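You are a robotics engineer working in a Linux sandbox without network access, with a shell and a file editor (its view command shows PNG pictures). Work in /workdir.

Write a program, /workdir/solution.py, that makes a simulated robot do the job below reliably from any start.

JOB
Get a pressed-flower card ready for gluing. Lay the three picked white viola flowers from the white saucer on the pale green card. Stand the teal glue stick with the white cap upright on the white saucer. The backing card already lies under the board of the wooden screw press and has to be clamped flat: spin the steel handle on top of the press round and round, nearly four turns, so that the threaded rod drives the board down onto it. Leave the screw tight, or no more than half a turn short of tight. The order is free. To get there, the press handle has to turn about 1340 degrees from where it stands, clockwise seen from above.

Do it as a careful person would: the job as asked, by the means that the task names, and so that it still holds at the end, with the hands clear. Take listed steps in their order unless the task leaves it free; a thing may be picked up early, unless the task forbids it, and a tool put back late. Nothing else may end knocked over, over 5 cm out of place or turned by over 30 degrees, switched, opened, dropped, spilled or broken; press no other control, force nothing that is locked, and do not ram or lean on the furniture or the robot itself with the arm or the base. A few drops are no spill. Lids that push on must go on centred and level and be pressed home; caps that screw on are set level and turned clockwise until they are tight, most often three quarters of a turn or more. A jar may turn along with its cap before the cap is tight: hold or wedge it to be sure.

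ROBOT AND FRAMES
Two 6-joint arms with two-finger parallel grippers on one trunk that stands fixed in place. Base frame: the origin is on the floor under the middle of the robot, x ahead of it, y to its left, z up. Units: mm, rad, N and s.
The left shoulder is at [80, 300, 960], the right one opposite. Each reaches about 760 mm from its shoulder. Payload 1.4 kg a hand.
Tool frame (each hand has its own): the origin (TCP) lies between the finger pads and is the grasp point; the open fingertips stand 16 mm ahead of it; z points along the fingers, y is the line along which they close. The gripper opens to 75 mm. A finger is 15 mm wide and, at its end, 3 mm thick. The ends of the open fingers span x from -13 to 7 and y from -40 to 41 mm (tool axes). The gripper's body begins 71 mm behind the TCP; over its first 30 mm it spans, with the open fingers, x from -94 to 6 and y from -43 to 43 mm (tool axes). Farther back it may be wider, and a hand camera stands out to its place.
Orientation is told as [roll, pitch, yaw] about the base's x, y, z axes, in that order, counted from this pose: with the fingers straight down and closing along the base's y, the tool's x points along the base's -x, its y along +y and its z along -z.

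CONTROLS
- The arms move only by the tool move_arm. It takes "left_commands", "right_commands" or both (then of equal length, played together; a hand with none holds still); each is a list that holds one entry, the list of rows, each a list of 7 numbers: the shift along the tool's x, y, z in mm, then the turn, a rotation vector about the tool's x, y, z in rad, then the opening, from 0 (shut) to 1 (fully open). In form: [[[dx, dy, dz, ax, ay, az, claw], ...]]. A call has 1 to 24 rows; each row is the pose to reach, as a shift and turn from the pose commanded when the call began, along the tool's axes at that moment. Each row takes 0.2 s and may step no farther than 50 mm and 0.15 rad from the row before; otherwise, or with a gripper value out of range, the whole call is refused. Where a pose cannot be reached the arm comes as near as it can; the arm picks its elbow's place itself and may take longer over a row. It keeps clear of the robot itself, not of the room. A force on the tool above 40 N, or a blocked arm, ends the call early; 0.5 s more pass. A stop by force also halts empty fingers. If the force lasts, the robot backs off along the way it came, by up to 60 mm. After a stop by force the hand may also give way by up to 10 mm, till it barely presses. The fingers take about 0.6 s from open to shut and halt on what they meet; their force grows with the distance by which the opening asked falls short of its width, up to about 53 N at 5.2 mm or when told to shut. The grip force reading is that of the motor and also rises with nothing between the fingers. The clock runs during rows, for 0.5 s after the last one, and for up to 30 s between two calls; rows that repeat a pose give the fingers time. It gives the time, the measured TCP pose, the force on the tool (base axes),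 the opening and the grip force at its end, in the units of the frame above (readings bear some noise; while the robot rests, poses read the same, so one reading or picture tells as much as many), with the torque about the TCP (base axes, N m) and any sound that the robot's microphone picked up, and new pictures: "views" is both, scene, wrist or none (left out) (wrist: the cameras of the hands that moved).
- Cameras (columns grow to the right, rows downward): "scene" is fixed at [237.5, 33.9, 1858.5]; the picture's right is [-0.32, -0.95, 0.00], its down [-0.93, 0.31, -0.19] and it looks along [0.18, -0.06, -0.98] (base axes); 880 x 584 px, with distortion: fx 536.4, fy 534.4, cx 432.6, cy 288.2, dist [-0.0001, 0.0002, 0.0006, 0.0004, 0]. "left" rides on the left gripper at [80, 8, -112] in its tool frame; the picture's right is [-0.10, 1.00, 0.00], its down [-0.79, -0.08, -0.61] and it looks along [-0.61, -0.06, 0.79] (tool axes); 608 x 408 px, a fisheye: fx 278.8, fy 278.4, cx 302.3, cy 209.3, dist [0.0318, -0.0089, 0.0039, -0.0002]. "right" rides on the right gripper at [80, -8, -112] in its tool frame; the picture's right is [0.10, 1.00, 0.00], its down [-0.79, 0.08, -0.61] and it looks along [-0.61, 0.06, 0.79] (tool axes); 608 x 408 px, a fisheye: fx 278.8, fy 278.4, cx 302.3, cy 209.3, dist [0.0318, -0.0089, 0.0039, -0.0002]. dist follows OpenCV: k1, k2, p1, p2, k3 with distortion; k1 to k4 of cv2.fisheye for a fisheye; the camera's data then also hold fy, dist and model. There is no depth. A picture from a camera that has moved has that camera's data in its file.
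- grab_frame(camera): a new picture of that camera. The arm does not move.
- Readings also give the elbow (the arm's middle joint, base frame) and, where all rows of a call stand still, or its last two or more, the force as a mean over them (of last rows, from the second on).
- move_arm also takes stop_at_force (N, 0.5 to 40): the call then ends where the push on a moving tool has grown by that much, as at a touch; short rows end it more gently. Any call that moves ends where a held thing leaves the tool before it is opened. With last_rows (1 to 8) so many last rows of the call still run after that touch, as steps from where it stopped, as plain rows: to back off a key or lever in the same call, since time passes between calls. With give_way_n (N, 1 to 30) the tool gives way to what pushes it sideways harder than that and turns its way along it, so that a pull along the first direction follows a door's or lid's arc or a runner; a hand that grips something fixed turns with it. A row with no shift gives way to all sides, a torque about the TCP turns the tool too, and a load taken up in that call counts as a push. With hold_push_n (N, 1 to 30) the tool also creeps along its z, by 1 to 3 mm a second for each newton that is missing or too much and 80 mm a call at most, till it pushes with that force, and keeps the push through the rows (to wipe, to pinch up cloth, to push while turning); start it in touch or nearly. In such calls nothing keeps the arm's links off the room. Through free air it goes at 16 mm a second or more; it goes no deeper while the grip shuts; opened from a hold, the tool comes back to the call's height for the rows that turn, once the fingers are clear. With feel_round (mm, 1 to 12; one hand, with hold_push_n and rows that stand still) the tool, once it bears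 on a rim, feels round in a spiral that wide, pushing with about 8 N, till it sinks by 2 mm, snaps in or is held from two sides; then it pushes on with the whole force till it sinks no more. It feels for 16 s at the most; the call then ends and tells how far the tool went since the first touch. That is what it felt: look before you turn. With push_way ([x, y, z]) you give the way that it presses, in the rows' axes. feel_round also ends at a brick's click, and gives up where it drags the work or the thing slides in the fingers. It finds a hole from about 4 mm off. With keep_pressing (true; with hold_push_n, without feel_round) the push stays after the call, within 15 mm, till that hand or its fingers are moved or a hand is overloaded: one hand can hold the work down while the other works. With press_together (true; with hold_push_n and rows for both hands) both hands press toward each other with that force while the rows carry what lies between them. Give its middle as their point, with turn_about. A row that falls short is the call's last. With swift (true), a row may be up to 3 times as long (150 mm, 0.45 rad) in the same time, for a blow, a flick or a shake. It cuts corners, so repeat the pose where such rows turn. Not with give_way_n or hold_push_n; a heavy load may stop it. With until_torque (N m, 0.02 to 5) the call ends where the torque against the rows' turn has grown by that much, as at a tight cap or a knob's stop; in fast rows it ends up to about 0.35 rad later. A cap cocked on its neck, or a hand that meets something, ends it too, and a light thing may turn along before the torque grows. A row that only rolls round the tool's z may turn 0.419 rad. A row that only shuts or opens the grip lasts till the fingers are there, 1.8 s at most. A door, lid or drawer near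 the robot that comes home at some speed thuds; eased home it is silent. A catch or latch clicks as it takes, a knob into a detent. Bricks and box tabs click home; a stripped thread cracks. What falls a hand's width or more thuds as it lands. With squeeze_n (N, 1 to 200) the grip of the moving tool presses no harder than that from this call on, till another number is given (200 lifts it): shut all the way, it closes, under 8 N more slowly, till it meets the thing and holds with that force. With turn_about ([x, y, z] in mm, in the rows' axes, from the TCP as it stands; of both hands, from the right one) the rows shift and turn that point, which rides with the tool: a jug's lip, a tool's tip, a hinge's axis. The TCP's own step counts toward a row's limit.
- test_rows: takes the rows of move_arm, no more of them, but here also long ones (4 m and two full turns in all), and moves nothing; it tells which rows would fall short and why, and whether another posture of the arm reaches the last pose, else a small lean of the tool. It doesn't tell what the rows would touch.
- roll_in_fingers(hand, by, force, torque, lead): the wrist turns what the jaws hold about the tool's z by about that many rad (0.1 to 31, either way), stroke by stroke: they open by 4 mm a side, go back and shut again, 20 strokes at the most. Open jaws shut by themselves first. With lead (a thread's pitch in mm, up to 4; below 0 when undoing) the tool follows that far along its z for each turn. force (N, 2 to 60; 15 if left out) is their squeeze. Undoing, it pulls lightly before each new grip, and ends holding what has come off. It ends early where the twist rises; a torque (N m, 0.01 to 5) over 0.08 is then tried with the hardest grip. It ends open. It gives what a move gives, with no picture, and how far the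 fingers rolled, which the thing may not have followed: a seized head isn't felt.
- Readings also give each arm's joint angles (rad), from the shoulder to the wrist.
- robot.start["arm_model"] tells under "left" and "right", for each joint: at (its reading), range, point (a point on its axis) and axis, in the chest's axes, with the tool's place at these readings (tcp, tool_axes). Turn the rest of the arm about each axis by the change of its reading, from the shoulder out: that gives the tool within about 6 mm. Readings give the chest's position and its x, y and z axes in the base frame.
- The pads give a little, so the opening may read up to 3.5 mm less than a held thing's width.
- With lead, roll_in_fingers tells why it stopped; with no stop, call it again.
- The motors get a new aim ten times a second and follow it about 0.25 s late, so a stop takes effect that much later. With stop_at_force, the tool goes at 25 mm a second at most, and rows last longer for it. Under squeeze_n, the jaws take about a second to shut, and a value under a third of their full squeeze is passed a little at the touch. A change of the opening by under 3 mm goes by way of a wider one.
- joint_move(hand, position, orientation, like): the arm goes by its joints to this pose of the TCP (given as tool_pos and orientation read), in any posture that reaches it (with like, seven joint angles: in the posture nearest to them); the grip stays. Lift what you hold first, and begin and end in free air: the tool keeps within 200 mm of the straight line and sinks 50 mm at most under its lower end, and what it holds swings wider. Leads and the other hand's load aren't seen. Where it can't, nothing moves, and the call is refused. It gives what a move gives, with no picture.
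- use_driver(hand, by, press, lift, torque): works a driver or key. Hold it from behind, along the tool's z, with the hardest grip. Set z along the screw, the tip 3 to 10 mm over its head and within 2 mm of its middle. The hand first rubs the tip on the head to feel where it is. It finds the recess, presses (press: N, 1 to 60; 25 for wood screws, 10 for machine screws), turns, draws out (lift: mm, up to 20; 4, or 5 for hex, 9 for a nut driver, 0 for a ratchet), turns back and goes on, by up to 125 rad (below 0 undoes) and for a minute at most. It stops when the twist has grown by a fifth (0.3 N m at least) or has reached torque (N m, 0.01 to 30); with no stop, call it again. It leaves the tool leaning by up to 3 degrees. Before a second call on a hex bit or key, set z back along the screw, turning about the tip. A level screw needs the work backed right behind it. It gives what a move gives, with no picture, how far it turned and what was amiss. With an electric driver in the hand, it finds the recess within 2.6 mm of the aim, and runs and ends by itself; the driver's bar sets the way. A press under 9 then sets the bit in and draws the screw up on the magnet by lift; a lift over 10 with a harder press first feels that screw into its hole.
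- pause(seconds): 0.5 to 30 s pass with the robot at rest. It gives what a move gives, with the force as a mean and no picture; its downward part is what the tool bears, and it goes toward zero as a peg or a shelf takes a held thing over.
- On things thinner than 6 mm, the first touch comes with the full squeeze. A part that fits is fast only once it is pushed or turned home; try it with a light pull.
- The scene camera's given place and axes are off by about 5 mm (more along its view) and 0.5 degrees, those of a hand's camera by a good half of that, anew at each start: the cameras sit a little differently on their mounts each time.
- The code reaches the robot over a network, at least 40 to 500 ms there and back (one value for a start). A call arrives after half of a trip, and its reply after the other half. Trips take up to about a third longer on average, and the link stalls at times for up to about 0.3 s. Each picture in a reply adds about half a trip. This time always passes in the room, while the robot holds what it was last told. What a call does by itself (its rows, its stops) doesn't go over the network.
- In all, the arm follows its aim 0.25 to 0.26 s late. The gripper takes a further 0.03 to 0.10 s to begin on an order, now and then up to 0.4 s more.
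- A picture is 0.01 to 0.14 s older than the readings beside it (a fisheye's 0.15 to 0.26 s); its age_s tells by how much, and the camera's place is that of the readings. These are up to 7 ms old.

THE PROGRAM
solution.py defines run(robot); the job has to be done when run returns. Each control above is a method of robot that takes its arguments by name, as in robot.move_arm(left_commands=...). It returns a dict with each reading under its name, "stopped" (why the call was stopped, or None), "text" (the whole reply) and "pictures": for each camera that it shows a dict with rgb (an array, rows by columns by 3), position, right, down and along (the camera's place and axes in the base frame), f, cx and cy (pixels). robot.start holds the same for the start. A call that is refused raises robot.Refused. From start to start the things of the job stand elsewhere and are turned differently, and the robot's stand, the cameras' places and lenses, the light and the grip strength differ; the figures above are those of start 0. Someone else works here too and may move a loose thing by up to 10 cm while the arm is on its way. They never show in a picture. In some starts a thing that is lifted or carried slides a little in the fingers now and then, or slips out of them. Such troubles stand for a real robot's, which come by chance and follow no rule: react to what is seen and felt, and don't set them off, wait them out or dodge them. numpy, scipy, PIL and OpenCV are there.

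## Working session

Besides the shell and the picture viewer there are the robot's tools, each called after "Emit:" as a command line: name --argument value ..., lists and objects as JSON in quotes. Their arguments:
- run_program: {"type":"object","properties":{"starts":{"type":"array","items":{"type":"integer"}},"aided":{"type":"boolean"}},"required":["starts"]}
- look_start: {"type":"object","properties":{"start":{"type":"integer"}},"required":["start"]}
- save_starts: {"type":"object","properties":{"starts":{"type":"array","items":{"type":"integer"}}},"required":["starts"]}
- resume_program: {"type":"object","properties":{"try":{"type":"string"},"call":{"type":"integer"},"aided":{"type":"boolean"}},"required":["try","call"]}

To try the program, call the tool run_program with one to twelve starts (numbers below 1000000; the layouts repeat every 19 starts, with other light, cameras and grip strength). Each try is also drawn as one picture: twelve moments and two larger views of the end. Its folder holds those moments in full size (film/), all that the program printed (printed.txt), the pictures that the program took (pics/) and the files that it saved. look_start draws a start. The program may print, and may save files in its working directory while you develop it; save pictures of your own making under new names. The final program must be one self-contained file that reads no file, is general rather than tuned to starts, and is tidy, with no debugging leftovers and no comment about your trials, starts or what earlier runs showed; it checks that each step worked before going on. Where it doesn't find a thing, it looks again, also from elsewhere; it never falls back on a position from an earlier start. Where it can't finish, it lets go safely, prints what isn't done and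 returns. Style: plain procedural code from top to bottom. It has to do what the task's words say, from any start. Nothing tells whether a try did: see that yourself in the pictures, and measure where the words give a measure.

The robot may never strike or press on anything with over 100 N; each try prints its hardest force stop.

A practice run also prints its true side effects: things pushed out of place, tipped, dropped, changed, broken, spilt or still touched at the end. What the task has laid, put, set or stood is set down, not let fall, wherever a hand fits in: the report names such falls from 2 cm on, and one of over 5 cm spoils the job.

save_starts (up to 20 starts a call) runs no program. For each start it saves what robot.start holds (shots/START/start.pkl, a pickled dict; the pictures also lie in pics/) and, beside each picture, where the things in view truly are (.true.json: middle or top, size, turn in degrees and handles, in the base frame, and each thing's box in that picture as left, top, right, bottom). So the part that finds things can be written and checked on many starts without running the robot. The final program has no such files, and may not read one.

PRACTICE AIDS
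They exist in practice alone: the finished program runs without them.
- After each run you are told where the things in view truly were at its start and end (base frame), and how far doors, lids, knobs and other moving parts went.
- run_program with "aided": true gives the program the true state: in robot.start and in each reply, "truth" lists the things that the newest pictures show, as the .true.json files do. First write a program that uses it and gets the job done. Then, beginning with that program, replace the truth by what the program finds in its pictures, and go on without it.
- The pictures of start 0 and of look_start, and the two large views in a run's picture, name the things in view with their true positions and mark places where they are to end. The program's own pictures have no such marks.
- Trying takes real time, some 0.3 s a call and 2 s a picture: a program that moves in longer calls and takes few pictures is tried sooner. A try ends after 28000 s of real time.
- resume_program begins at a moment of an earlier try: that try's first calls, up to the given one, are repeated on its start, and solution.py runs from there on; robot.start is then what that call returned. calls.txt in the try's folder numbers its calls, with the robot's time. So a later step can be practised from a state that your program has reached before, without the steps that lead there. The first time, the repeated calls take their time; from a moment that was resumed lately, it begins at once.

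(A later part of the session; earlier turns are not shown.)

```bash
cd /workdir/dev && cat p2_move.py p3_table.py
```

```text
# ---------------------------------------------------------------- moving the hands

def hand_of(robot, name):
    """A hand's state. place and axes are what it was last told, error is what its readings lack."""
    hand = dict(robot=robot, name=name, side=1 if name == "left" else -1, claw=1.0, error=np.zeros(3), mount=np.zeros(3))
    note(hand, robot.start)
    hand.update(place=hand["read"], axes=hand["read_axes"], home=hand["read"] + 70 * UP)
    return hand


def note(hand, reply):
    name = hand["name"]
    hand.update(read=np.array(reply[name + "_tool_pos"], float), width=reply[name + "_gripper_width"],
                force=np.array(reply[name + "_force"], float),
                read_axes=Rotation.from_euler("xyz", reply[name + "_orientation"]).as_matrix() @ FINGERS_DOWN)


def tips_at(hand):
    """Where the middle between the fingertips is."""
    return hand["read"] + hand["error"][0] * UP + turn(np.r_[hand["error"][1:], 0]) @ hand["read_axes"] @ TIPS


def order_for(hand, tips, axes):
    """The pose to ask for so that the fingertips get to this place with these axes."""
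    return tips - axes @ TIPS - hand["error"][0] * UP, turn(np.r_[hand["error"][1:], 0]).T @ axes


def swing_to(hand, tips, axes):
    """Go by the joints through free air. This also settles what the hand was last told."""
    place, axes = order_for(hand, tips, axes)
    orientation = Rotation.from_matrix(axes @ FINGERS_DOWN).as_euler("xyz")
    reply = hand["robot"].joint_move(hand=hand["name"], position=place.tolist(), orientation=orientation.tolist())
    note(hand, reply)
    hand.update(place=place, axes=axes)


def send(hand, orders, step=25.0, rest=0, **options):
    """Run through these poses in straight lines. Tells whether the hand got through without a stop."""
    poses = [(hand["place"], hand["axes"])]
    for end in orders:
        start = poses[-1]
        angle = 8 * norm(turn_of(start[1].T @ between(start, end, 1 / 8)[1]))
        count = int(np.ceil(max(norm(end[0] - start[0]) / step, angle / 0.12, 1e-6)))
        poses += [between(start, end, (row + 1) / count) for row in range(count)]
    poses = poses[1:] + poses[-1:] * rest
    for first in range(0, len(poses), 24):
        part = poses[first:first + 24]
        rows = [np.r_[(place - hand["place"]) @ hand["axes"], turn_of(hand["axes"].T @ axes), hand["claw"]].tolist()
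                for place, axes in part]
        reply = hand["robot"].move_arm(**{hand["name"] + "_commands": [rows]}, **options)
        note(hand, reply)
        if reply["stopped"]:
            hand.update(place=hand["read"], axes=hand["read_axes"])
            return False
        hand["place"], hand["axes"] = part[-1]
    return True


def move(hand, way, step=25.0):
    """Take the fingertips along a way of places and axes."""
    return send(hand, [order_for(hand, tips, axes) for tips, axes in way], step)


def nudge(hand, shift, step=12.0):
    return send(hand, [(hand["place"] + shift, hand["axes"])], step)


def steer(hand, tips, within):
    """The soft joints leave the hand off its order, so correct the order till the fingertips are there."""
    for _ in range(5):
        miss = tips - tips_at(hand)
        if norm(miss[:2]) < within and abs(miss[2]) < 1.5 * within:
            break
        if not nudge(hand, 0.85 * miss):
            return False
    return True


def touch_down(hand, tips):
    """Sink in small steps till the hand stops following, as it should at about this place."""
    if not steer(hand, tips + 7 * UP, 1.8):
        return False
    still = 0
    while tips_at(hand)[2] > tips[2] - 12:
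        before = hand["read"][2]
        if not nudge(hand, -2.2 * UP):
            return False
        still = still + 1 if before - hand["read"][2] < 0.5 else 0
        if still >= (2 if tips_at(hand)[2] < tips[2] + 3 else 4):
            return nudge(hand, (2.2 * still - 2) * UP)
    return True


def set_claw(hand, width, squeeze=20):
    hand["claw"] = width / 75.0
    send(hand, [], rest=3, squeeze_n=squeeze)


def look(hand):
    """A new picture from the hand's camera."""
    reply = hand["robot"].grab_frame(camera=hand["name"])
    cam = camera_of(reply["pictures"][hand["name"]])
    if hand["width"] > 74 and not hand["mount"].any():
        hand["mount"] = mount_error(cam, hand["read"], hand["read_axes"])
    return dict(cam, pivot=hand["read"], position=cam["position"] + hand["read_axes"] @ hand["mount"])


def overview(robot):
    return camera_of(robot.grab_frame(camera="scene")["pictures"]["scene"])


# ---------------------------------------------------------------- reach and room

def arm_heading(hand, point):
    return bearing(point[:2] - np.array([60.0, 300.0 * hand["side"]]))


def arm_margin(hand, tips, axes):
    """How far a pose stays from the arm's limits, in mm of reach. Below 0 it is out of reach."""
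    wrist = tips - axes @ (TIPS + [43.8, 0, 166.5])
    out = level(arm_heading(hand, wrist))
    across = np.cross(UP, out)
    link = unit(axes[:, 2] - (axes[:, 2] @ across) * across)
    span = wrist - 73.9 * link - [60.0, 300.0 * hand["side"], 960.0] - 20 * out
    upper, fore, length = 264.0, 252.2, norm(span)
    forearm = np.arctan2(span @ out, span[2]) + np.arccos(np.clip((fore**2 + length**2 - upper**2) / (2 * fore * length), -1, 1))
    pitch = wrap(np.arctan2(link @ out, link[2]) - forearm - 0.242)
    sideways = np.cross(np.cross(link, across), axes[:, 2])
    roll = np.arccos(np.clip(unit(sideways) @ axes[:, 1], -1, 1))
    joints = min(1.53 - abs(pitch), 1.3 - abs(np.arcsin(axes[:, 2] @ across)), 2.05 - roll)
    return min(upper + fore - length, length - 200, 100 * joints)


def hand_points(hand, width):
    """Points on the hand, from the middle between its fingertips, in the tool's axes."""
    fingers = [(x, side * y, 16 - 87 * t) for t in (0, 0.07, 0.15, 0.3, 0.45, 0.6, 0.8, 1) for side in (-1, 1)
               for x in np.linspace(6, -4 - 50 * t, 3) for y in (width / 2, width / 2 + 3 + 25 * t)]
    body = [(x, y, z) for z, back in ((-71, -94), (-100, -94), (-140, -125), (-170, -125), (-200, -125))
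            for x in np.linspace(6, back, 6) for y in np.linspace(-44, 44, 5)]
    camera = [np.array([80, 8 * hand["side"], -114]) + 14 * np.array([x, y, z]) for x in (-1, 1) for y in (-1, 1) for z in (-1, 1)]
    stalk = [(x, 4 * hand["side"], -112) for x in (20, 35, 50)]
    return np.array(fingers + body + camera + stalk, float) - TIPS


def block(middle, top, radius=0.0, half=(0.0, 0.0), yaw=0.0):
    """An upright obstacle: an oblong, widened by a radius, that reaches up to a height."""
    return at_height(middle, top), turn(yaw * UP), np.array(half), radius


def gaps(points, blocks):
    """Each point's distance from the nearest of the obstacles."""
    nearest = np.full(points.shape[:-1], 1000.0)
    for top, axes, half, radius in blocks:
        local = (points - top) @ axes
        beside, above = norm(np.maximum(np.abs(local[..., :2]) - half, 0)) - radius, local[..., 2]
        outside = np.hypot(np.maximum(beside, 0), np.maximum(above, 0))
        nearest = np.minimum(nearest, outside + np.minimum(np.maximum(beside, above), 0))
    return nearest


# ---------------------------------------------------------------- keeping track of the table

def surface(things, points):
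    """The height of what lies under these points: the saucer or the table."""
    out = norm(points[..., :2] - things["saucer"])
    return np.where(out < SAUCER_RADIUS, np.interp(out, [SAUCER_WELL, SAUCER_RADIUS], [SAUCER_FLOOR, SAUCER_RIM]), CARD_TOP / 2)


def obstacles(things, without=None):
    """The things to keep clear of. The tall ones are given some extra room."""
    press, stick = things["press"], things["stick"]
    found = [block(press, 25, 8, PRESS_BOXES[0, 1, :2], press[2]), block(press, 195, 14, PRESS_BOXES[1, 1, :2], press[2]),
             block(press, 305, BAR_HALF + 16)]
    found += [block(flower, surface(things, flower) + 6, FLOWER_RADIUS) for flower in things["flowers"] if flower is not without]
    if stick and stick is not without:
        half = stick["axis"] * STICK_LENGTH / 2
        found.append(block(stick["foot"] + half, stick["foot"][2] + 2 * half[2] + 12 - TABLE, STICK_RADIUS + 10,
                           (norm(half[:2]), 0.0), bearing(half)))
    return found


def room(hand, things, tips, axes, width, blocks):
    """How much room a pose leaves to the things, the table and the arm's limits; 10 is plenty."""
    local = hand_points(hand, width)
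    points = tips + local @ axes.T
    over = points[:, 2] - TABLE - surface(things, points) - 0.1 * np.maximum(norm(local) - 40, 0)
    return min(gaps(points, blocks).min(), arm_margin(hand, tips, axes) - 6, 12 + 1.5 * over.min(), 10.0)


def observe(hand, things):
    """Take a picture with the hand's camera and bring up to date what it shows. Gives the flowers in it."""
    cam = look(hand)
    if norm(things["saucer"] - hand["read"][:2]) < 130:
        fit = find_saucer(cam, things["saucer"], 120, HAND_DOUBT)
        if fit:
            things["saucer"] = fit["pose"]
            hand["error"] = fit["error"]
    cam = corrected(cam, hand["error"])
    if norm(things["card"][:2] - hand["read"][:2]) < 130:
        fit = find_card(cam, things["card"], 120, SMALL_DOUBT)
        if fit:
            things["card"] = np.r_[fit["pose"][:2], things["card"][2] + wrap(2 * (fit["pose"][2] - things["card"][2])) / 2]
    stick = find_stick(cam, lambda point: surface(things, point), things["stick"]["axis"] if things["stick"] else UP)
    things["stick_seen"] = bool(stick)
    things["stick"] = stick or things["stick"]
    return [flower for flower in find_flowers(cam, lambda point: surface(things, point))
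            if min(norm(flower[:2] - things["saucer"]), norm(flower[:2] - things["card"][:2])) < 190]


def travel(hand, tips, axes):
    """Rise over the things on the table, cross and come down."""
    here, height = tips_at(hand), max(tips[2], TABLE + TRAVEL_HEIGHT)
    way = [(np.r_[tips[:2], height], axes), (tips, axes)]
    if here[2] < TABLE + TRAVEL_HEIGHT - 12 and norm(here[:2] - tips[:2]) > 8:
        nudge(hand, (TABLE + TRAVEL_HEIGHT + 6 - here[2]) * UP, 25)
    return move(hand, way, 30)


def view_over(hand, things, spot, height=TRAVEL_HEIGHT):
    """Bring the camera over a spot and observe."""
    toward, blocks = arm_heading(hand, spot), obstacles(things)
    poses = [(at_height(spot, height) - (height * 1.25 * lean - 10) * level(toward + swing), aim(toward + swing, lean))
             for lean in (0.2, 0.3, 0.4, 0.5, 0.6) for swing in (0.0, 0.3, -0.3, 0.6, -0.6)]
    travel(hand, *max(poses, key=lambda pose: room(hand, things, *pose, 75, blocks)))
    if hand["claw"] < 1:
        set_claw(hand, 75)
    return observe(hand, things)


def spots_around(spot):
    return [spot[:2] + 80 * level(angle)[:2] for angle in np.radians([-90, 180, 0])]


def count_flowers(hand, things):
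    """Look over the card and the saucer, and farther afield if that doesn't show all three flowers."""
    found = []
    views = [(things["card"], TRAVEL_HEIGHT), (things["saucer"], TRAVEL_HEIGHT)]
    views += [(spot, 175.0) for middle in (things["saucer"], things["card"]) for spot in [middle] + spots_around(middle)]
    for number, (spot, height) in enumerate(views):
        if number >= 2 and len(found) >= 3:
            break
        for flower in view_over(hand, things, spot, height):
            distance = norm(flower - hand["read"])
            same = [pair for pair in found if norm(pair[0] - flower) < 22]
            if all(distance < pair[1] for pair in same):
                found = [pair for pair in found if norm(pair[0] - flower) >= 22] + [(flower, distance)]
    things["flowers"] = [flower for flower, _ in sorted(found, key=lambda pair: pair[1])[:3]]


def carry(hand, things, tips, axes, hang, blocks):
    """Lift what the hand holds and take it over a place, as low as the things on the way allow."""
    start = tips_at(hand)
    start_axes = turn(np.r_[hand["error"][1:], 0]) @ hand["axes"]
    for height in TABLE + hang + np.array([32.0, 42.0, 55.0, 75.0, 100.0, 125.0]):
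        way = [between((np.r_[start[:2], height], start_axes), (np.r_[tips[:2], height], axes), t) for t in np.linspace(0, 1, 12)]
        if min(gaps(place + hand_points(hand, hand["width"]) @ turned.T, blocks).min() for place, turned in way) > 3:
            break
    return (nudge(hand, (height - start[2] + 8) * UP, 10) and steer(hand, way[0][0], 5)
            and move(hand, [(way[-1][0] + 2 * UP, axes)], 16))


def let_go(hand, width):
    """Open, rise clear and settle the hand's order anew."""
    set_claw(hand, width)
    nudge(hand, 25 * UP, 8)
    nudge(hand, max(TABLE + TRAVEL_HEIGHT + 6 - tips_at(hand)[2], 0.0) * UP, 25)


# ---------------------------------------------------------------- the flowers

def on_card(things, flower):
    local = (flower - at_height(things["card"], 0.0)) @ turn(things["card"][2] * UP)
    return bool(np.all(np.abs(local[:2]) < CARD_HALF - FLOWER_RADIUS - 6))


def seat(hand, things, spot, axes, width):
    """Where the fingertips are when the lower of them just touches down beside this spot."""
    points = at_height(spot, 0.0) + hand_points(hand, width) @ axes.T
    return at_height(spot, np.max(TABLE + surface(things, points) - points[:, 2]))


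def best_heading(hand, things, spot, lean, width, blocks):
    """The worth and the heading of the best pose for fingers on both sides of a flower at this spot."""
    tips, toward = at_height(spot, surface(things, spot) + 5 * np.sin(lean)), arm_heading(hand, spot)
    return max((room(hand, things, tips, aim(toward + swing, lean), width, blocks) - 0.8 * abs(swing), toward + swing)
               for swing in np.radians(np.arange(-100, 101, 10)))


def free_spot(things, flower):
    """A place on the card, in its own axes, that is clear of the other flowers and of the glue stick."""
    blocks = obstacles(things, flower)
    spots = np.array([(-36, -16), (36, -16), (0, 16), (-38, 18), (38, 18), (0, -18), (-42, 0), (42, 0), (0, 0)], float)
    return spots[np.argmax(np.minimum(gaps(card_point(things["card"], spots), blocks), 26))]


def plan_flower(hand, things, flower):
    """The best way to take this flower and lay it down. One lean serves for both, so that it stays level."""
    local, blocks = free_spot(things, flower), obstacles(things, flower)
    plans = []
    for lean in (0.15, 0.3, 0.45, 0.6):
        take = best_heading(hand, things, flower, lean, FLOWER_OPENING, blocks)
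        lay = best_heading(hand, things, card_point(things["card"], local), lean, FLOWER_OPENING, blocks)
        plans.append(dict(worth=min(take[0], lay[0]) + 0.3 * (take[0] + lay[0]) - 3 * lean, ease=take[0],
                          flower=flower, local=local, take=aim(take[1], lean), lay=aim(lay[1], lean)))
    return max(plans, key=lambda plan: plan["worth"])


def take_flower(hand, things, plan):
    """Grip the flower from the sides, unless a last look from close by shows that it has been moved."""
    flower, axes = plan["flower"], plan["take"]
    set_claw(hand, FLOWER_OPENING)
    travel(hand, at_height(flower, 40.0), axes)
    near = [seen for seen in observe(hand, things) if norm(seen[:2] - flower[:2]) < 12]
    if not near:
        return False
    tips = seat(hand, things, near[0], axes, FLOWER_OPENING)
    if not (move(hand, [(tips + 14 * UP, axes)], 12) and touch_down(hand, tips)):
        return False
    set_claw(hand, 0, 4)
    return 18 < hand["width"] < 37


def lay_flower(hand, things, plan):
    axes = plan["lay"]
    spot = card_point(things["card"], plan["local"])
    if not carry(hand, things, spot, axes, 0.0, obstacles(things, plan["flower"])) or hand["width"] < 12:
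        return
    observe(hand, things)
    tips = seat(hand, things, card_point(things["card"], plan["local"]), axes, hand["width"])
    if steer(hand, np.r_[tips[:2], tips_at(hand)[2]], 8) and move(hand, [(tips + 14 * UP, axes)], 12):
        touch_down(hand, tips)


def lay_flowers(hand, things):
    """Move flowers till all three are seen on the card."""
    for attempt in range(10):
        count_flowers(hand, things)
        loose = [flower for flower in things["flowers"] if not on_card(things, flower)]
        if not loose or attempt == 9:
            break
        plan = max((plan_flower(hand, things, flower) for flower in loose), key=lambda plan: plan["ease"])
        if take_flower(hand, things, plan):
            lay_flower(hand, things, plan)
        let_go(hand, FLOWER_OPENING - 4)
    return len(things["flowers"]) == 3 and not loose


# ---------------------------------------------------------------- the glue stick

def locate_stick(hand, things):
    """Look for the stick where it was last seen, then round about, and end with a close look at it."""
    last = things["stick"]["foot"] if things["stick"] else things["saucer"]
    views = [(last, TRAVEL_HEIGHT)] + [(spot, 175.0) for middle in (last, things["saucer"], things["card"])
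                                       for spot in [middle] + spots_around(middle)]
    for spot, height in views:
        view_over(hand, things, spot, height)
        if things["stick_seen"] and norm(things["stick"]["foot"][:2] - hand["read"][:2]) > 70:
            view_over(hand, things, things["stick"]["foot"])
        if things["stick_seen"]:
            return True
    return False


def stick_stands(things):
    stick = things["stick"]
    return stick["axis"][2] > 0.9 and norm(stick["foot"][:2] - things["saucer"]) < SAUCER_WELL - STICK_RADIUS


def grip_tips(foot, axis, axes):
    return foot + STICK_GRIP * axis + 8 * axes[:, 2]


def plan_stick(hand, things):
    """The tool's axes for taking the stick and for standing it up. A lying one is turned by leaning the hand."""
    stick, goal = things["stick"], at_height(things["saucer"], SAUCER_FLOOR)
    blocks, swings = obstacles(things, stick), np.radians(np.arange(-90, 91, 15))
    toward, upright = arm_heading(hand, stick["foot"]), stick["axis"][2] > 0.9

    def worth(foot, axis, heading, lean):
        axes = aim(heading, lean)
        return (room(hand, things, grip_tips(foot, axis, axes), axes, STICK_OPENING, blocks)
                - 0.8 * abs(wrap(heading - arm_heading(hand, foot))))

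    plans = []
    for heading in toward + swings if upright else bearing(stick["axis"]) + np.array([0, np.pi]):
        for lean in (0.15, 0.3) if upright else np.arange(-0.7, 1.0, 0.1):
            end_lean = lean + np.arctan2(stick["axis"] @ level(heading), stick["axis"][2])
            stand = max((worth(goal, UP, end, end_lean), end) for end in arm_heading(hand, goal) + swings)
            plans.append((min(worth(stick["foot"], stick["axis"], heading, lean), stand[0]) + 0.1 * stand[0],
                          aim(heading, lean), aim(stand[1], end_lean)))
    return max(plans, key=lambda plan: plan[0])[1:]


def take_stick(hand, things, axes):
    """Grip the stick's body, unless a last look from close by shows that it has been moved."""
    planned = things["stick"]
    tips = grip_tips(planned["foot"], planned["axis"], axes)
    set_claw(hand, STICK_OPENING)
    travel(hand, tips + (STICK_LENGTH * planned["axis"][2] * 0.5 + 35) * UP, axes)
    observe(hand, things)
    stick = things["stick"]
    if not things["stick_seen"] or norm(stick["foot"] - planned["foot"]) > 15 or stick["axis"] @ planned["axis"] < 0.95:
        return False
    tips = grip_tips(stick["foot"], stick["axis"], axes)
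    if not (steer(hand, np.r_[tips[:2], tips_at(hand)[2]], 4) and move(hand, [(tips + 8 * UP, axes)], 15)
            and steer(hand, tips, 2)):
        return False
    set_claw(hand, 0, 15)
    return 17 < hand["width"] < 30


def set_stick(hand, things, axes):
    stick, goal = things["stick"], at_height(things["saucer"], SAUCER_FLOOR)
    tips = grip_tips(goal, UP, axes)
    if not carry(hand, things, tips, axes, tips[2] - goal[2], obstacles(things, stick)) or hand["width"] < 12:
        return
    observe(hand, things)
    things["stick"] = dict(foot=at_height(things["saucer"], SAUCER_FLOOR), axis=UP)
    tips = grip_tips(things["stick"]["foot"], UP, axes)
    if steer(hand, np.r_[tips[:2], tips_at(hand)[2]], 8) and move(hand, [(tips + 16 * UP, axes)], 10):
        touch_down(hand, tips)


def stand_stick(hand, things):
    """Move the glue stick till it is seen standing in the middle of the saucer."""
    for attempt in range(7):
        if not locate_stick(hand, things):
            return False
        if stick_stands(things) or attempt == 6:
            break
        take, stand = plan_stick(hand, things)
        if take_stick(hand, things, take):
            set_stick(hand, things, stand)
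        let_go(hand, STICK_OPENING)
    return stick_stands(things)
```

```bash
cd /workdir/dev && cat p4_press.py p5_run.py p9_debug.py e4.py; ls /workdir/runs
```

```text
# ---------------------------------------------------------------- the press

def bar_height(turned):
    return BAR_START - THREAD_LEAD * turned / (2 * np.pi)


def leaning(hand, tips, heading, least):
    """The pose at this place and heading that leans no more than the arm's reach asks."""
    leans = np.arange(least, 1.35, 0.01)
    lean = next((lean for lean in leans if arm_margin(hand, tips, aim(heading, lean)) > 14), leans[-1])
    return tips, aim(heading, lean)


def pushing_pose(hand, press, angle, height, back=0.0):
    """The shut fingers on their circle round the screw. The angle runs clockwise from the arm's side."""
    toward = arm_heading(hand, press)
    heading = toward + np.interp(angle, [-1.45, STROKE_END], [0.7, -0.17])
    tips = at_height(press, height) + STROKE_RADIUS * level(toward + np.pi - angle) - back * level(heading)
    return leaning(hand, tips, heading, 0.8)


def stroke_angle(hand, press, direction):
    return wrap(arm_heading(hand, press) + np.pi / 2 - direction) + np.pi / 2


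def watch_handle(hand, press, turned):
    """Look at the press between the open fingers. Gives its pose and the knob's bearing, or None."""
    for distance, height, swing in ((190, 310, 0.0), (240, 330, 0.25), (150, 335, -0.1), (260, 290, 0.0)):
        heading = arm_heading(hand, press) + swing
        move(hand, [leaning(hand, at_height(press, height) - distance * level(heading), heading, 0.62)], 30)
        set_claw(hand, 75)
        cam = look(hand)
        fit = refind_press(cam, press, HAND_DOUBT)
        knob = fit and find_knob(corrected(cam, fit["error"]), fit["pose"], bar_height(turned))
        if knob is not None:
            # The hand may be twisted about the upright, too; the scene camera gave the press's true turn.
            twist = wrap(press[2] - fit["pose"][2])
            middle = hand["read"] + turn(twist * UP) @ (at_height(fit["pose"], 0.0) - hand["read"])
            hand["error"] = fit["error"]
            return np.r_[middle[:2], press[2]], knob + twist
    return None


def stroke(hand, press, knob, turned):
    """Push the nearer end of the bar on by up to half a turn. Tells whether the screw held fast."""
    start = (stroke_angle(hand, press, knob) + 1.0) % np.pi - 1.0
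    angles = np.linspace(start - STROKE_RUN_UP, STROKE_END, int((STROKE_END - start + STROKE_RUN_UP) / 0.17) + 2)
    totals = turned + np.maximum(angles - start, 0)
    heights = np.maximum(bar_height(totals) - 20, (bar_height(totals) + PRESS_BOXES[1, 1, 2] + 10) / 2)
    way = [pushing_pose(hand, press, angle, height) for angle, height in zip(angles, heights)]
    # Toward the end of the thread the hand goes step by step, to feel the screw come tight.
    brisk = max(np.count_nonzero(totals < TURN_ASKED + 0.2), 1)
    set_claw(hand, 0)
    going = (move(hand, [pushing_pose(hand, press, angles[0], heights[0] + rise, 70.0) for rise in (75.0, 0.0)], 30)
             and move(hand, way[:brisk], 15))
    for first in range(brisk, len(way), 2):
        if going:
            before, part = tips_at(hand), way[first:first + 2]
            asked = part[-1][0] - way[first - 1][0]
            going = move(hand, part, 6) and (len(part) < 2 or (tips_at(hand) - before) @ asked > 0.35 * asked @ asked)
    angle = np.clip(stroke_angle(hand, press, bearing(tips_at(hand)[:2] - press[:2])), angles[0], STROKE_END)
    height = np.interp(angle, angles, heights)
    move(hand, [pushing_pose(hand, press, angle - 0.15, height + 5), pushing_pose(hand, press, angle - 0.3, height + 85, 40.0)], 25)
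    return not going


def tighten_press(hand, press):
    """Turn the handle, counting the turn by its knob, till the screw is tight. Gives the turn made."""
    turned, idle = 0.0, 0
    seen = watch_handle(hand, press, turned)
    while seen and idle < 3 and turned < TURN_ASKED + np.pi:
        press, knob = seen
        held = stroke(hand, press, knob, turned)
        seen = watch_handle(hand, press, min(turned + np.pi, TURN_ASKED + 1.0))
        gain = wrap(knob - seen[1] - np.pi / 2) + np.pi / 2 if seen else 0.0
        turned += gain
        idle += gain < 0.2
        if held and turned > TURN_ASKED - 0.3:
            break
    return turned


# ---------------------------------------------------------------- the job

def survey(robot, left, right):
    """Find the saucer, the card and the press from above; if the arms hide one, move them and look again."""
    found = {}
    for back in (0.0, 0.0, 70.0, 130.0):
        for hand in (left, right) if back else ():
            move(hand, [(hand["home"] + [-back, 0, 30], aim(0.0, 0.0))])
        cam = overview(robot)
        for name, fit in (("saucer", find_saucer(cam, [450, 50], 400, SCENE_DOUBT)),
                          ("card", find_card(cam, [450, 50], 400, SCENE_DOUBT)), ("press", find_press(cam, SCENE_DOUBT))):
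            if fit:
                found[name] = fit["pose"]
        if len(found) == 3:
            return dict(found, stick=None, stick_seen=False, flowers=[])
    print("Not found:", ", ".join(sorted({"saucer", "card", "press"} - set(found))))
    return None


def park(hand):
    nudge(hand, max(hand["home"][2] - tips_at(hand)[2], 0.0) * UP, 25)
    move(hand, [(hand["home"], aim(0.0, 0.0))], 30)


def run(robot):
    left, right = hand_of(robot, "left"), hand_of(robot, "right")
    for hand in (left, right):
        swing_to(hand, hand["home"], aim(0.0, 0.0))
    things = survey(robot, left, right)
    if not things:
        print("Not done: the whole job.")
        return
    turned = tighten_press(right, things["press"])
    park(right)
    view_over(left, things, things["saucer"])
    laid = lay_flowers(left, things)
    stands = stand_stick(left, things)
    park(left)
    print(np.degrees(turned), laid, stands)


# ---- development trace
np.set_printoptions(suppress=True, linewidth=200, precision=1)
LOG = open("trace.txt", "w")
STATE = dict(t=0.0, truth=None)
def log(*a):
    print("%6.1f" % STATE["t"], *a, file=LOG, flush=True)
def brief(x):
    if isinstance(x, dict): return {k: brief(v) for k, v in x.items() if k in ("pose", "error", "share", "extent", "foot", "axis", "match", "worth", "flower", "local", "take", "lay")}
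    if isinstance(x, np.ndarray) and x.shape == (3, 3): return "h%.0f l%.2f" % (np.degrees(bearing(x[:, 1]) - np.pi / 2), np.arctan2(-x[2, 0], -x[2, 2]))
    if isinstance(x, np.ndarray): return np.round(x, 3 if np.abs(x).min() < 3.2 else 1).tolist()
    if isinstance(x, (list, tuple)): return [brief(v) for v in x]
    if isinstance(x, float): return round(float(x), 2)
    return x
def traced(name):
    f = globals()[name]
    def g(*a, **k):
        r = f(*a, **k)
        extra = ""
        if a and isinstance(a[0], dict) and "robot" in a[0]:
            extra = "tips %s w %.1f" % (tips_at(a[0]).round(1), a[0]["width"])
            if name in ("touch_down",): extra += " goal %s" % a[1].round(1)
        log(name, brief(r), extra)
        return r
    globals()[name] = g
for n in "find_saucer find_card find_press refind_press find_knob find_stick find_flowers mount_error touch_down take_flower lay_flower plan_flower plan_stick take_stick set_stick carry stroke watch_handle".split():
    traced(n)
_run = run
class Spy:
    def __init__(s, r): s.r = r; s.start = r.start; s.Refused = r.Refused
    def __getattr__(s, n):
        def call(**k):
            rep = getattr(s.r, n)(**k)
            STATE["t"] = rep.get("time", STATE["t"])
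            if rep.get("stopped"): log("STOPPED", n, rep["stopped"], "|", rep["text"][:700])
            elif re.search("sound|heard|thud|short", rep["text"]): log("TEXT", [l for l in rep["text"].split("\n") if re.search("sound|heard|thud|short", l)])
            if n == "grab_frame":
                log("PIC", k["camera"])
                for t in rep.get("truth") or []:
                    if "pencil" not in t["name"]: log("      true", t["name"], t.get("centre", t.get("top")), t.get("yaw"), t.get("tilt", ""), t.get("now", ""))
            return rep
        return call
def run(robot):
    _run(Spy(robot))
_send = send
def send(hand, orders, step=25.0, rest=0, **o):
    r = _send(hand, orders, step, rest, **o)
    log("    send", hand["name"][0], "cmd", hand["place"].round(1), "off", (hand["read"] - hand["place"]).round(1), "tips", tips_at(hand).round(1), "F", hand["force"], "w", hand["width"])
    return r
def tighten_press(hand, press): return 0.0
002_start0
003_start0
005_start1
006_start1
006_start13
007_start0
008_start0
008_start1
```

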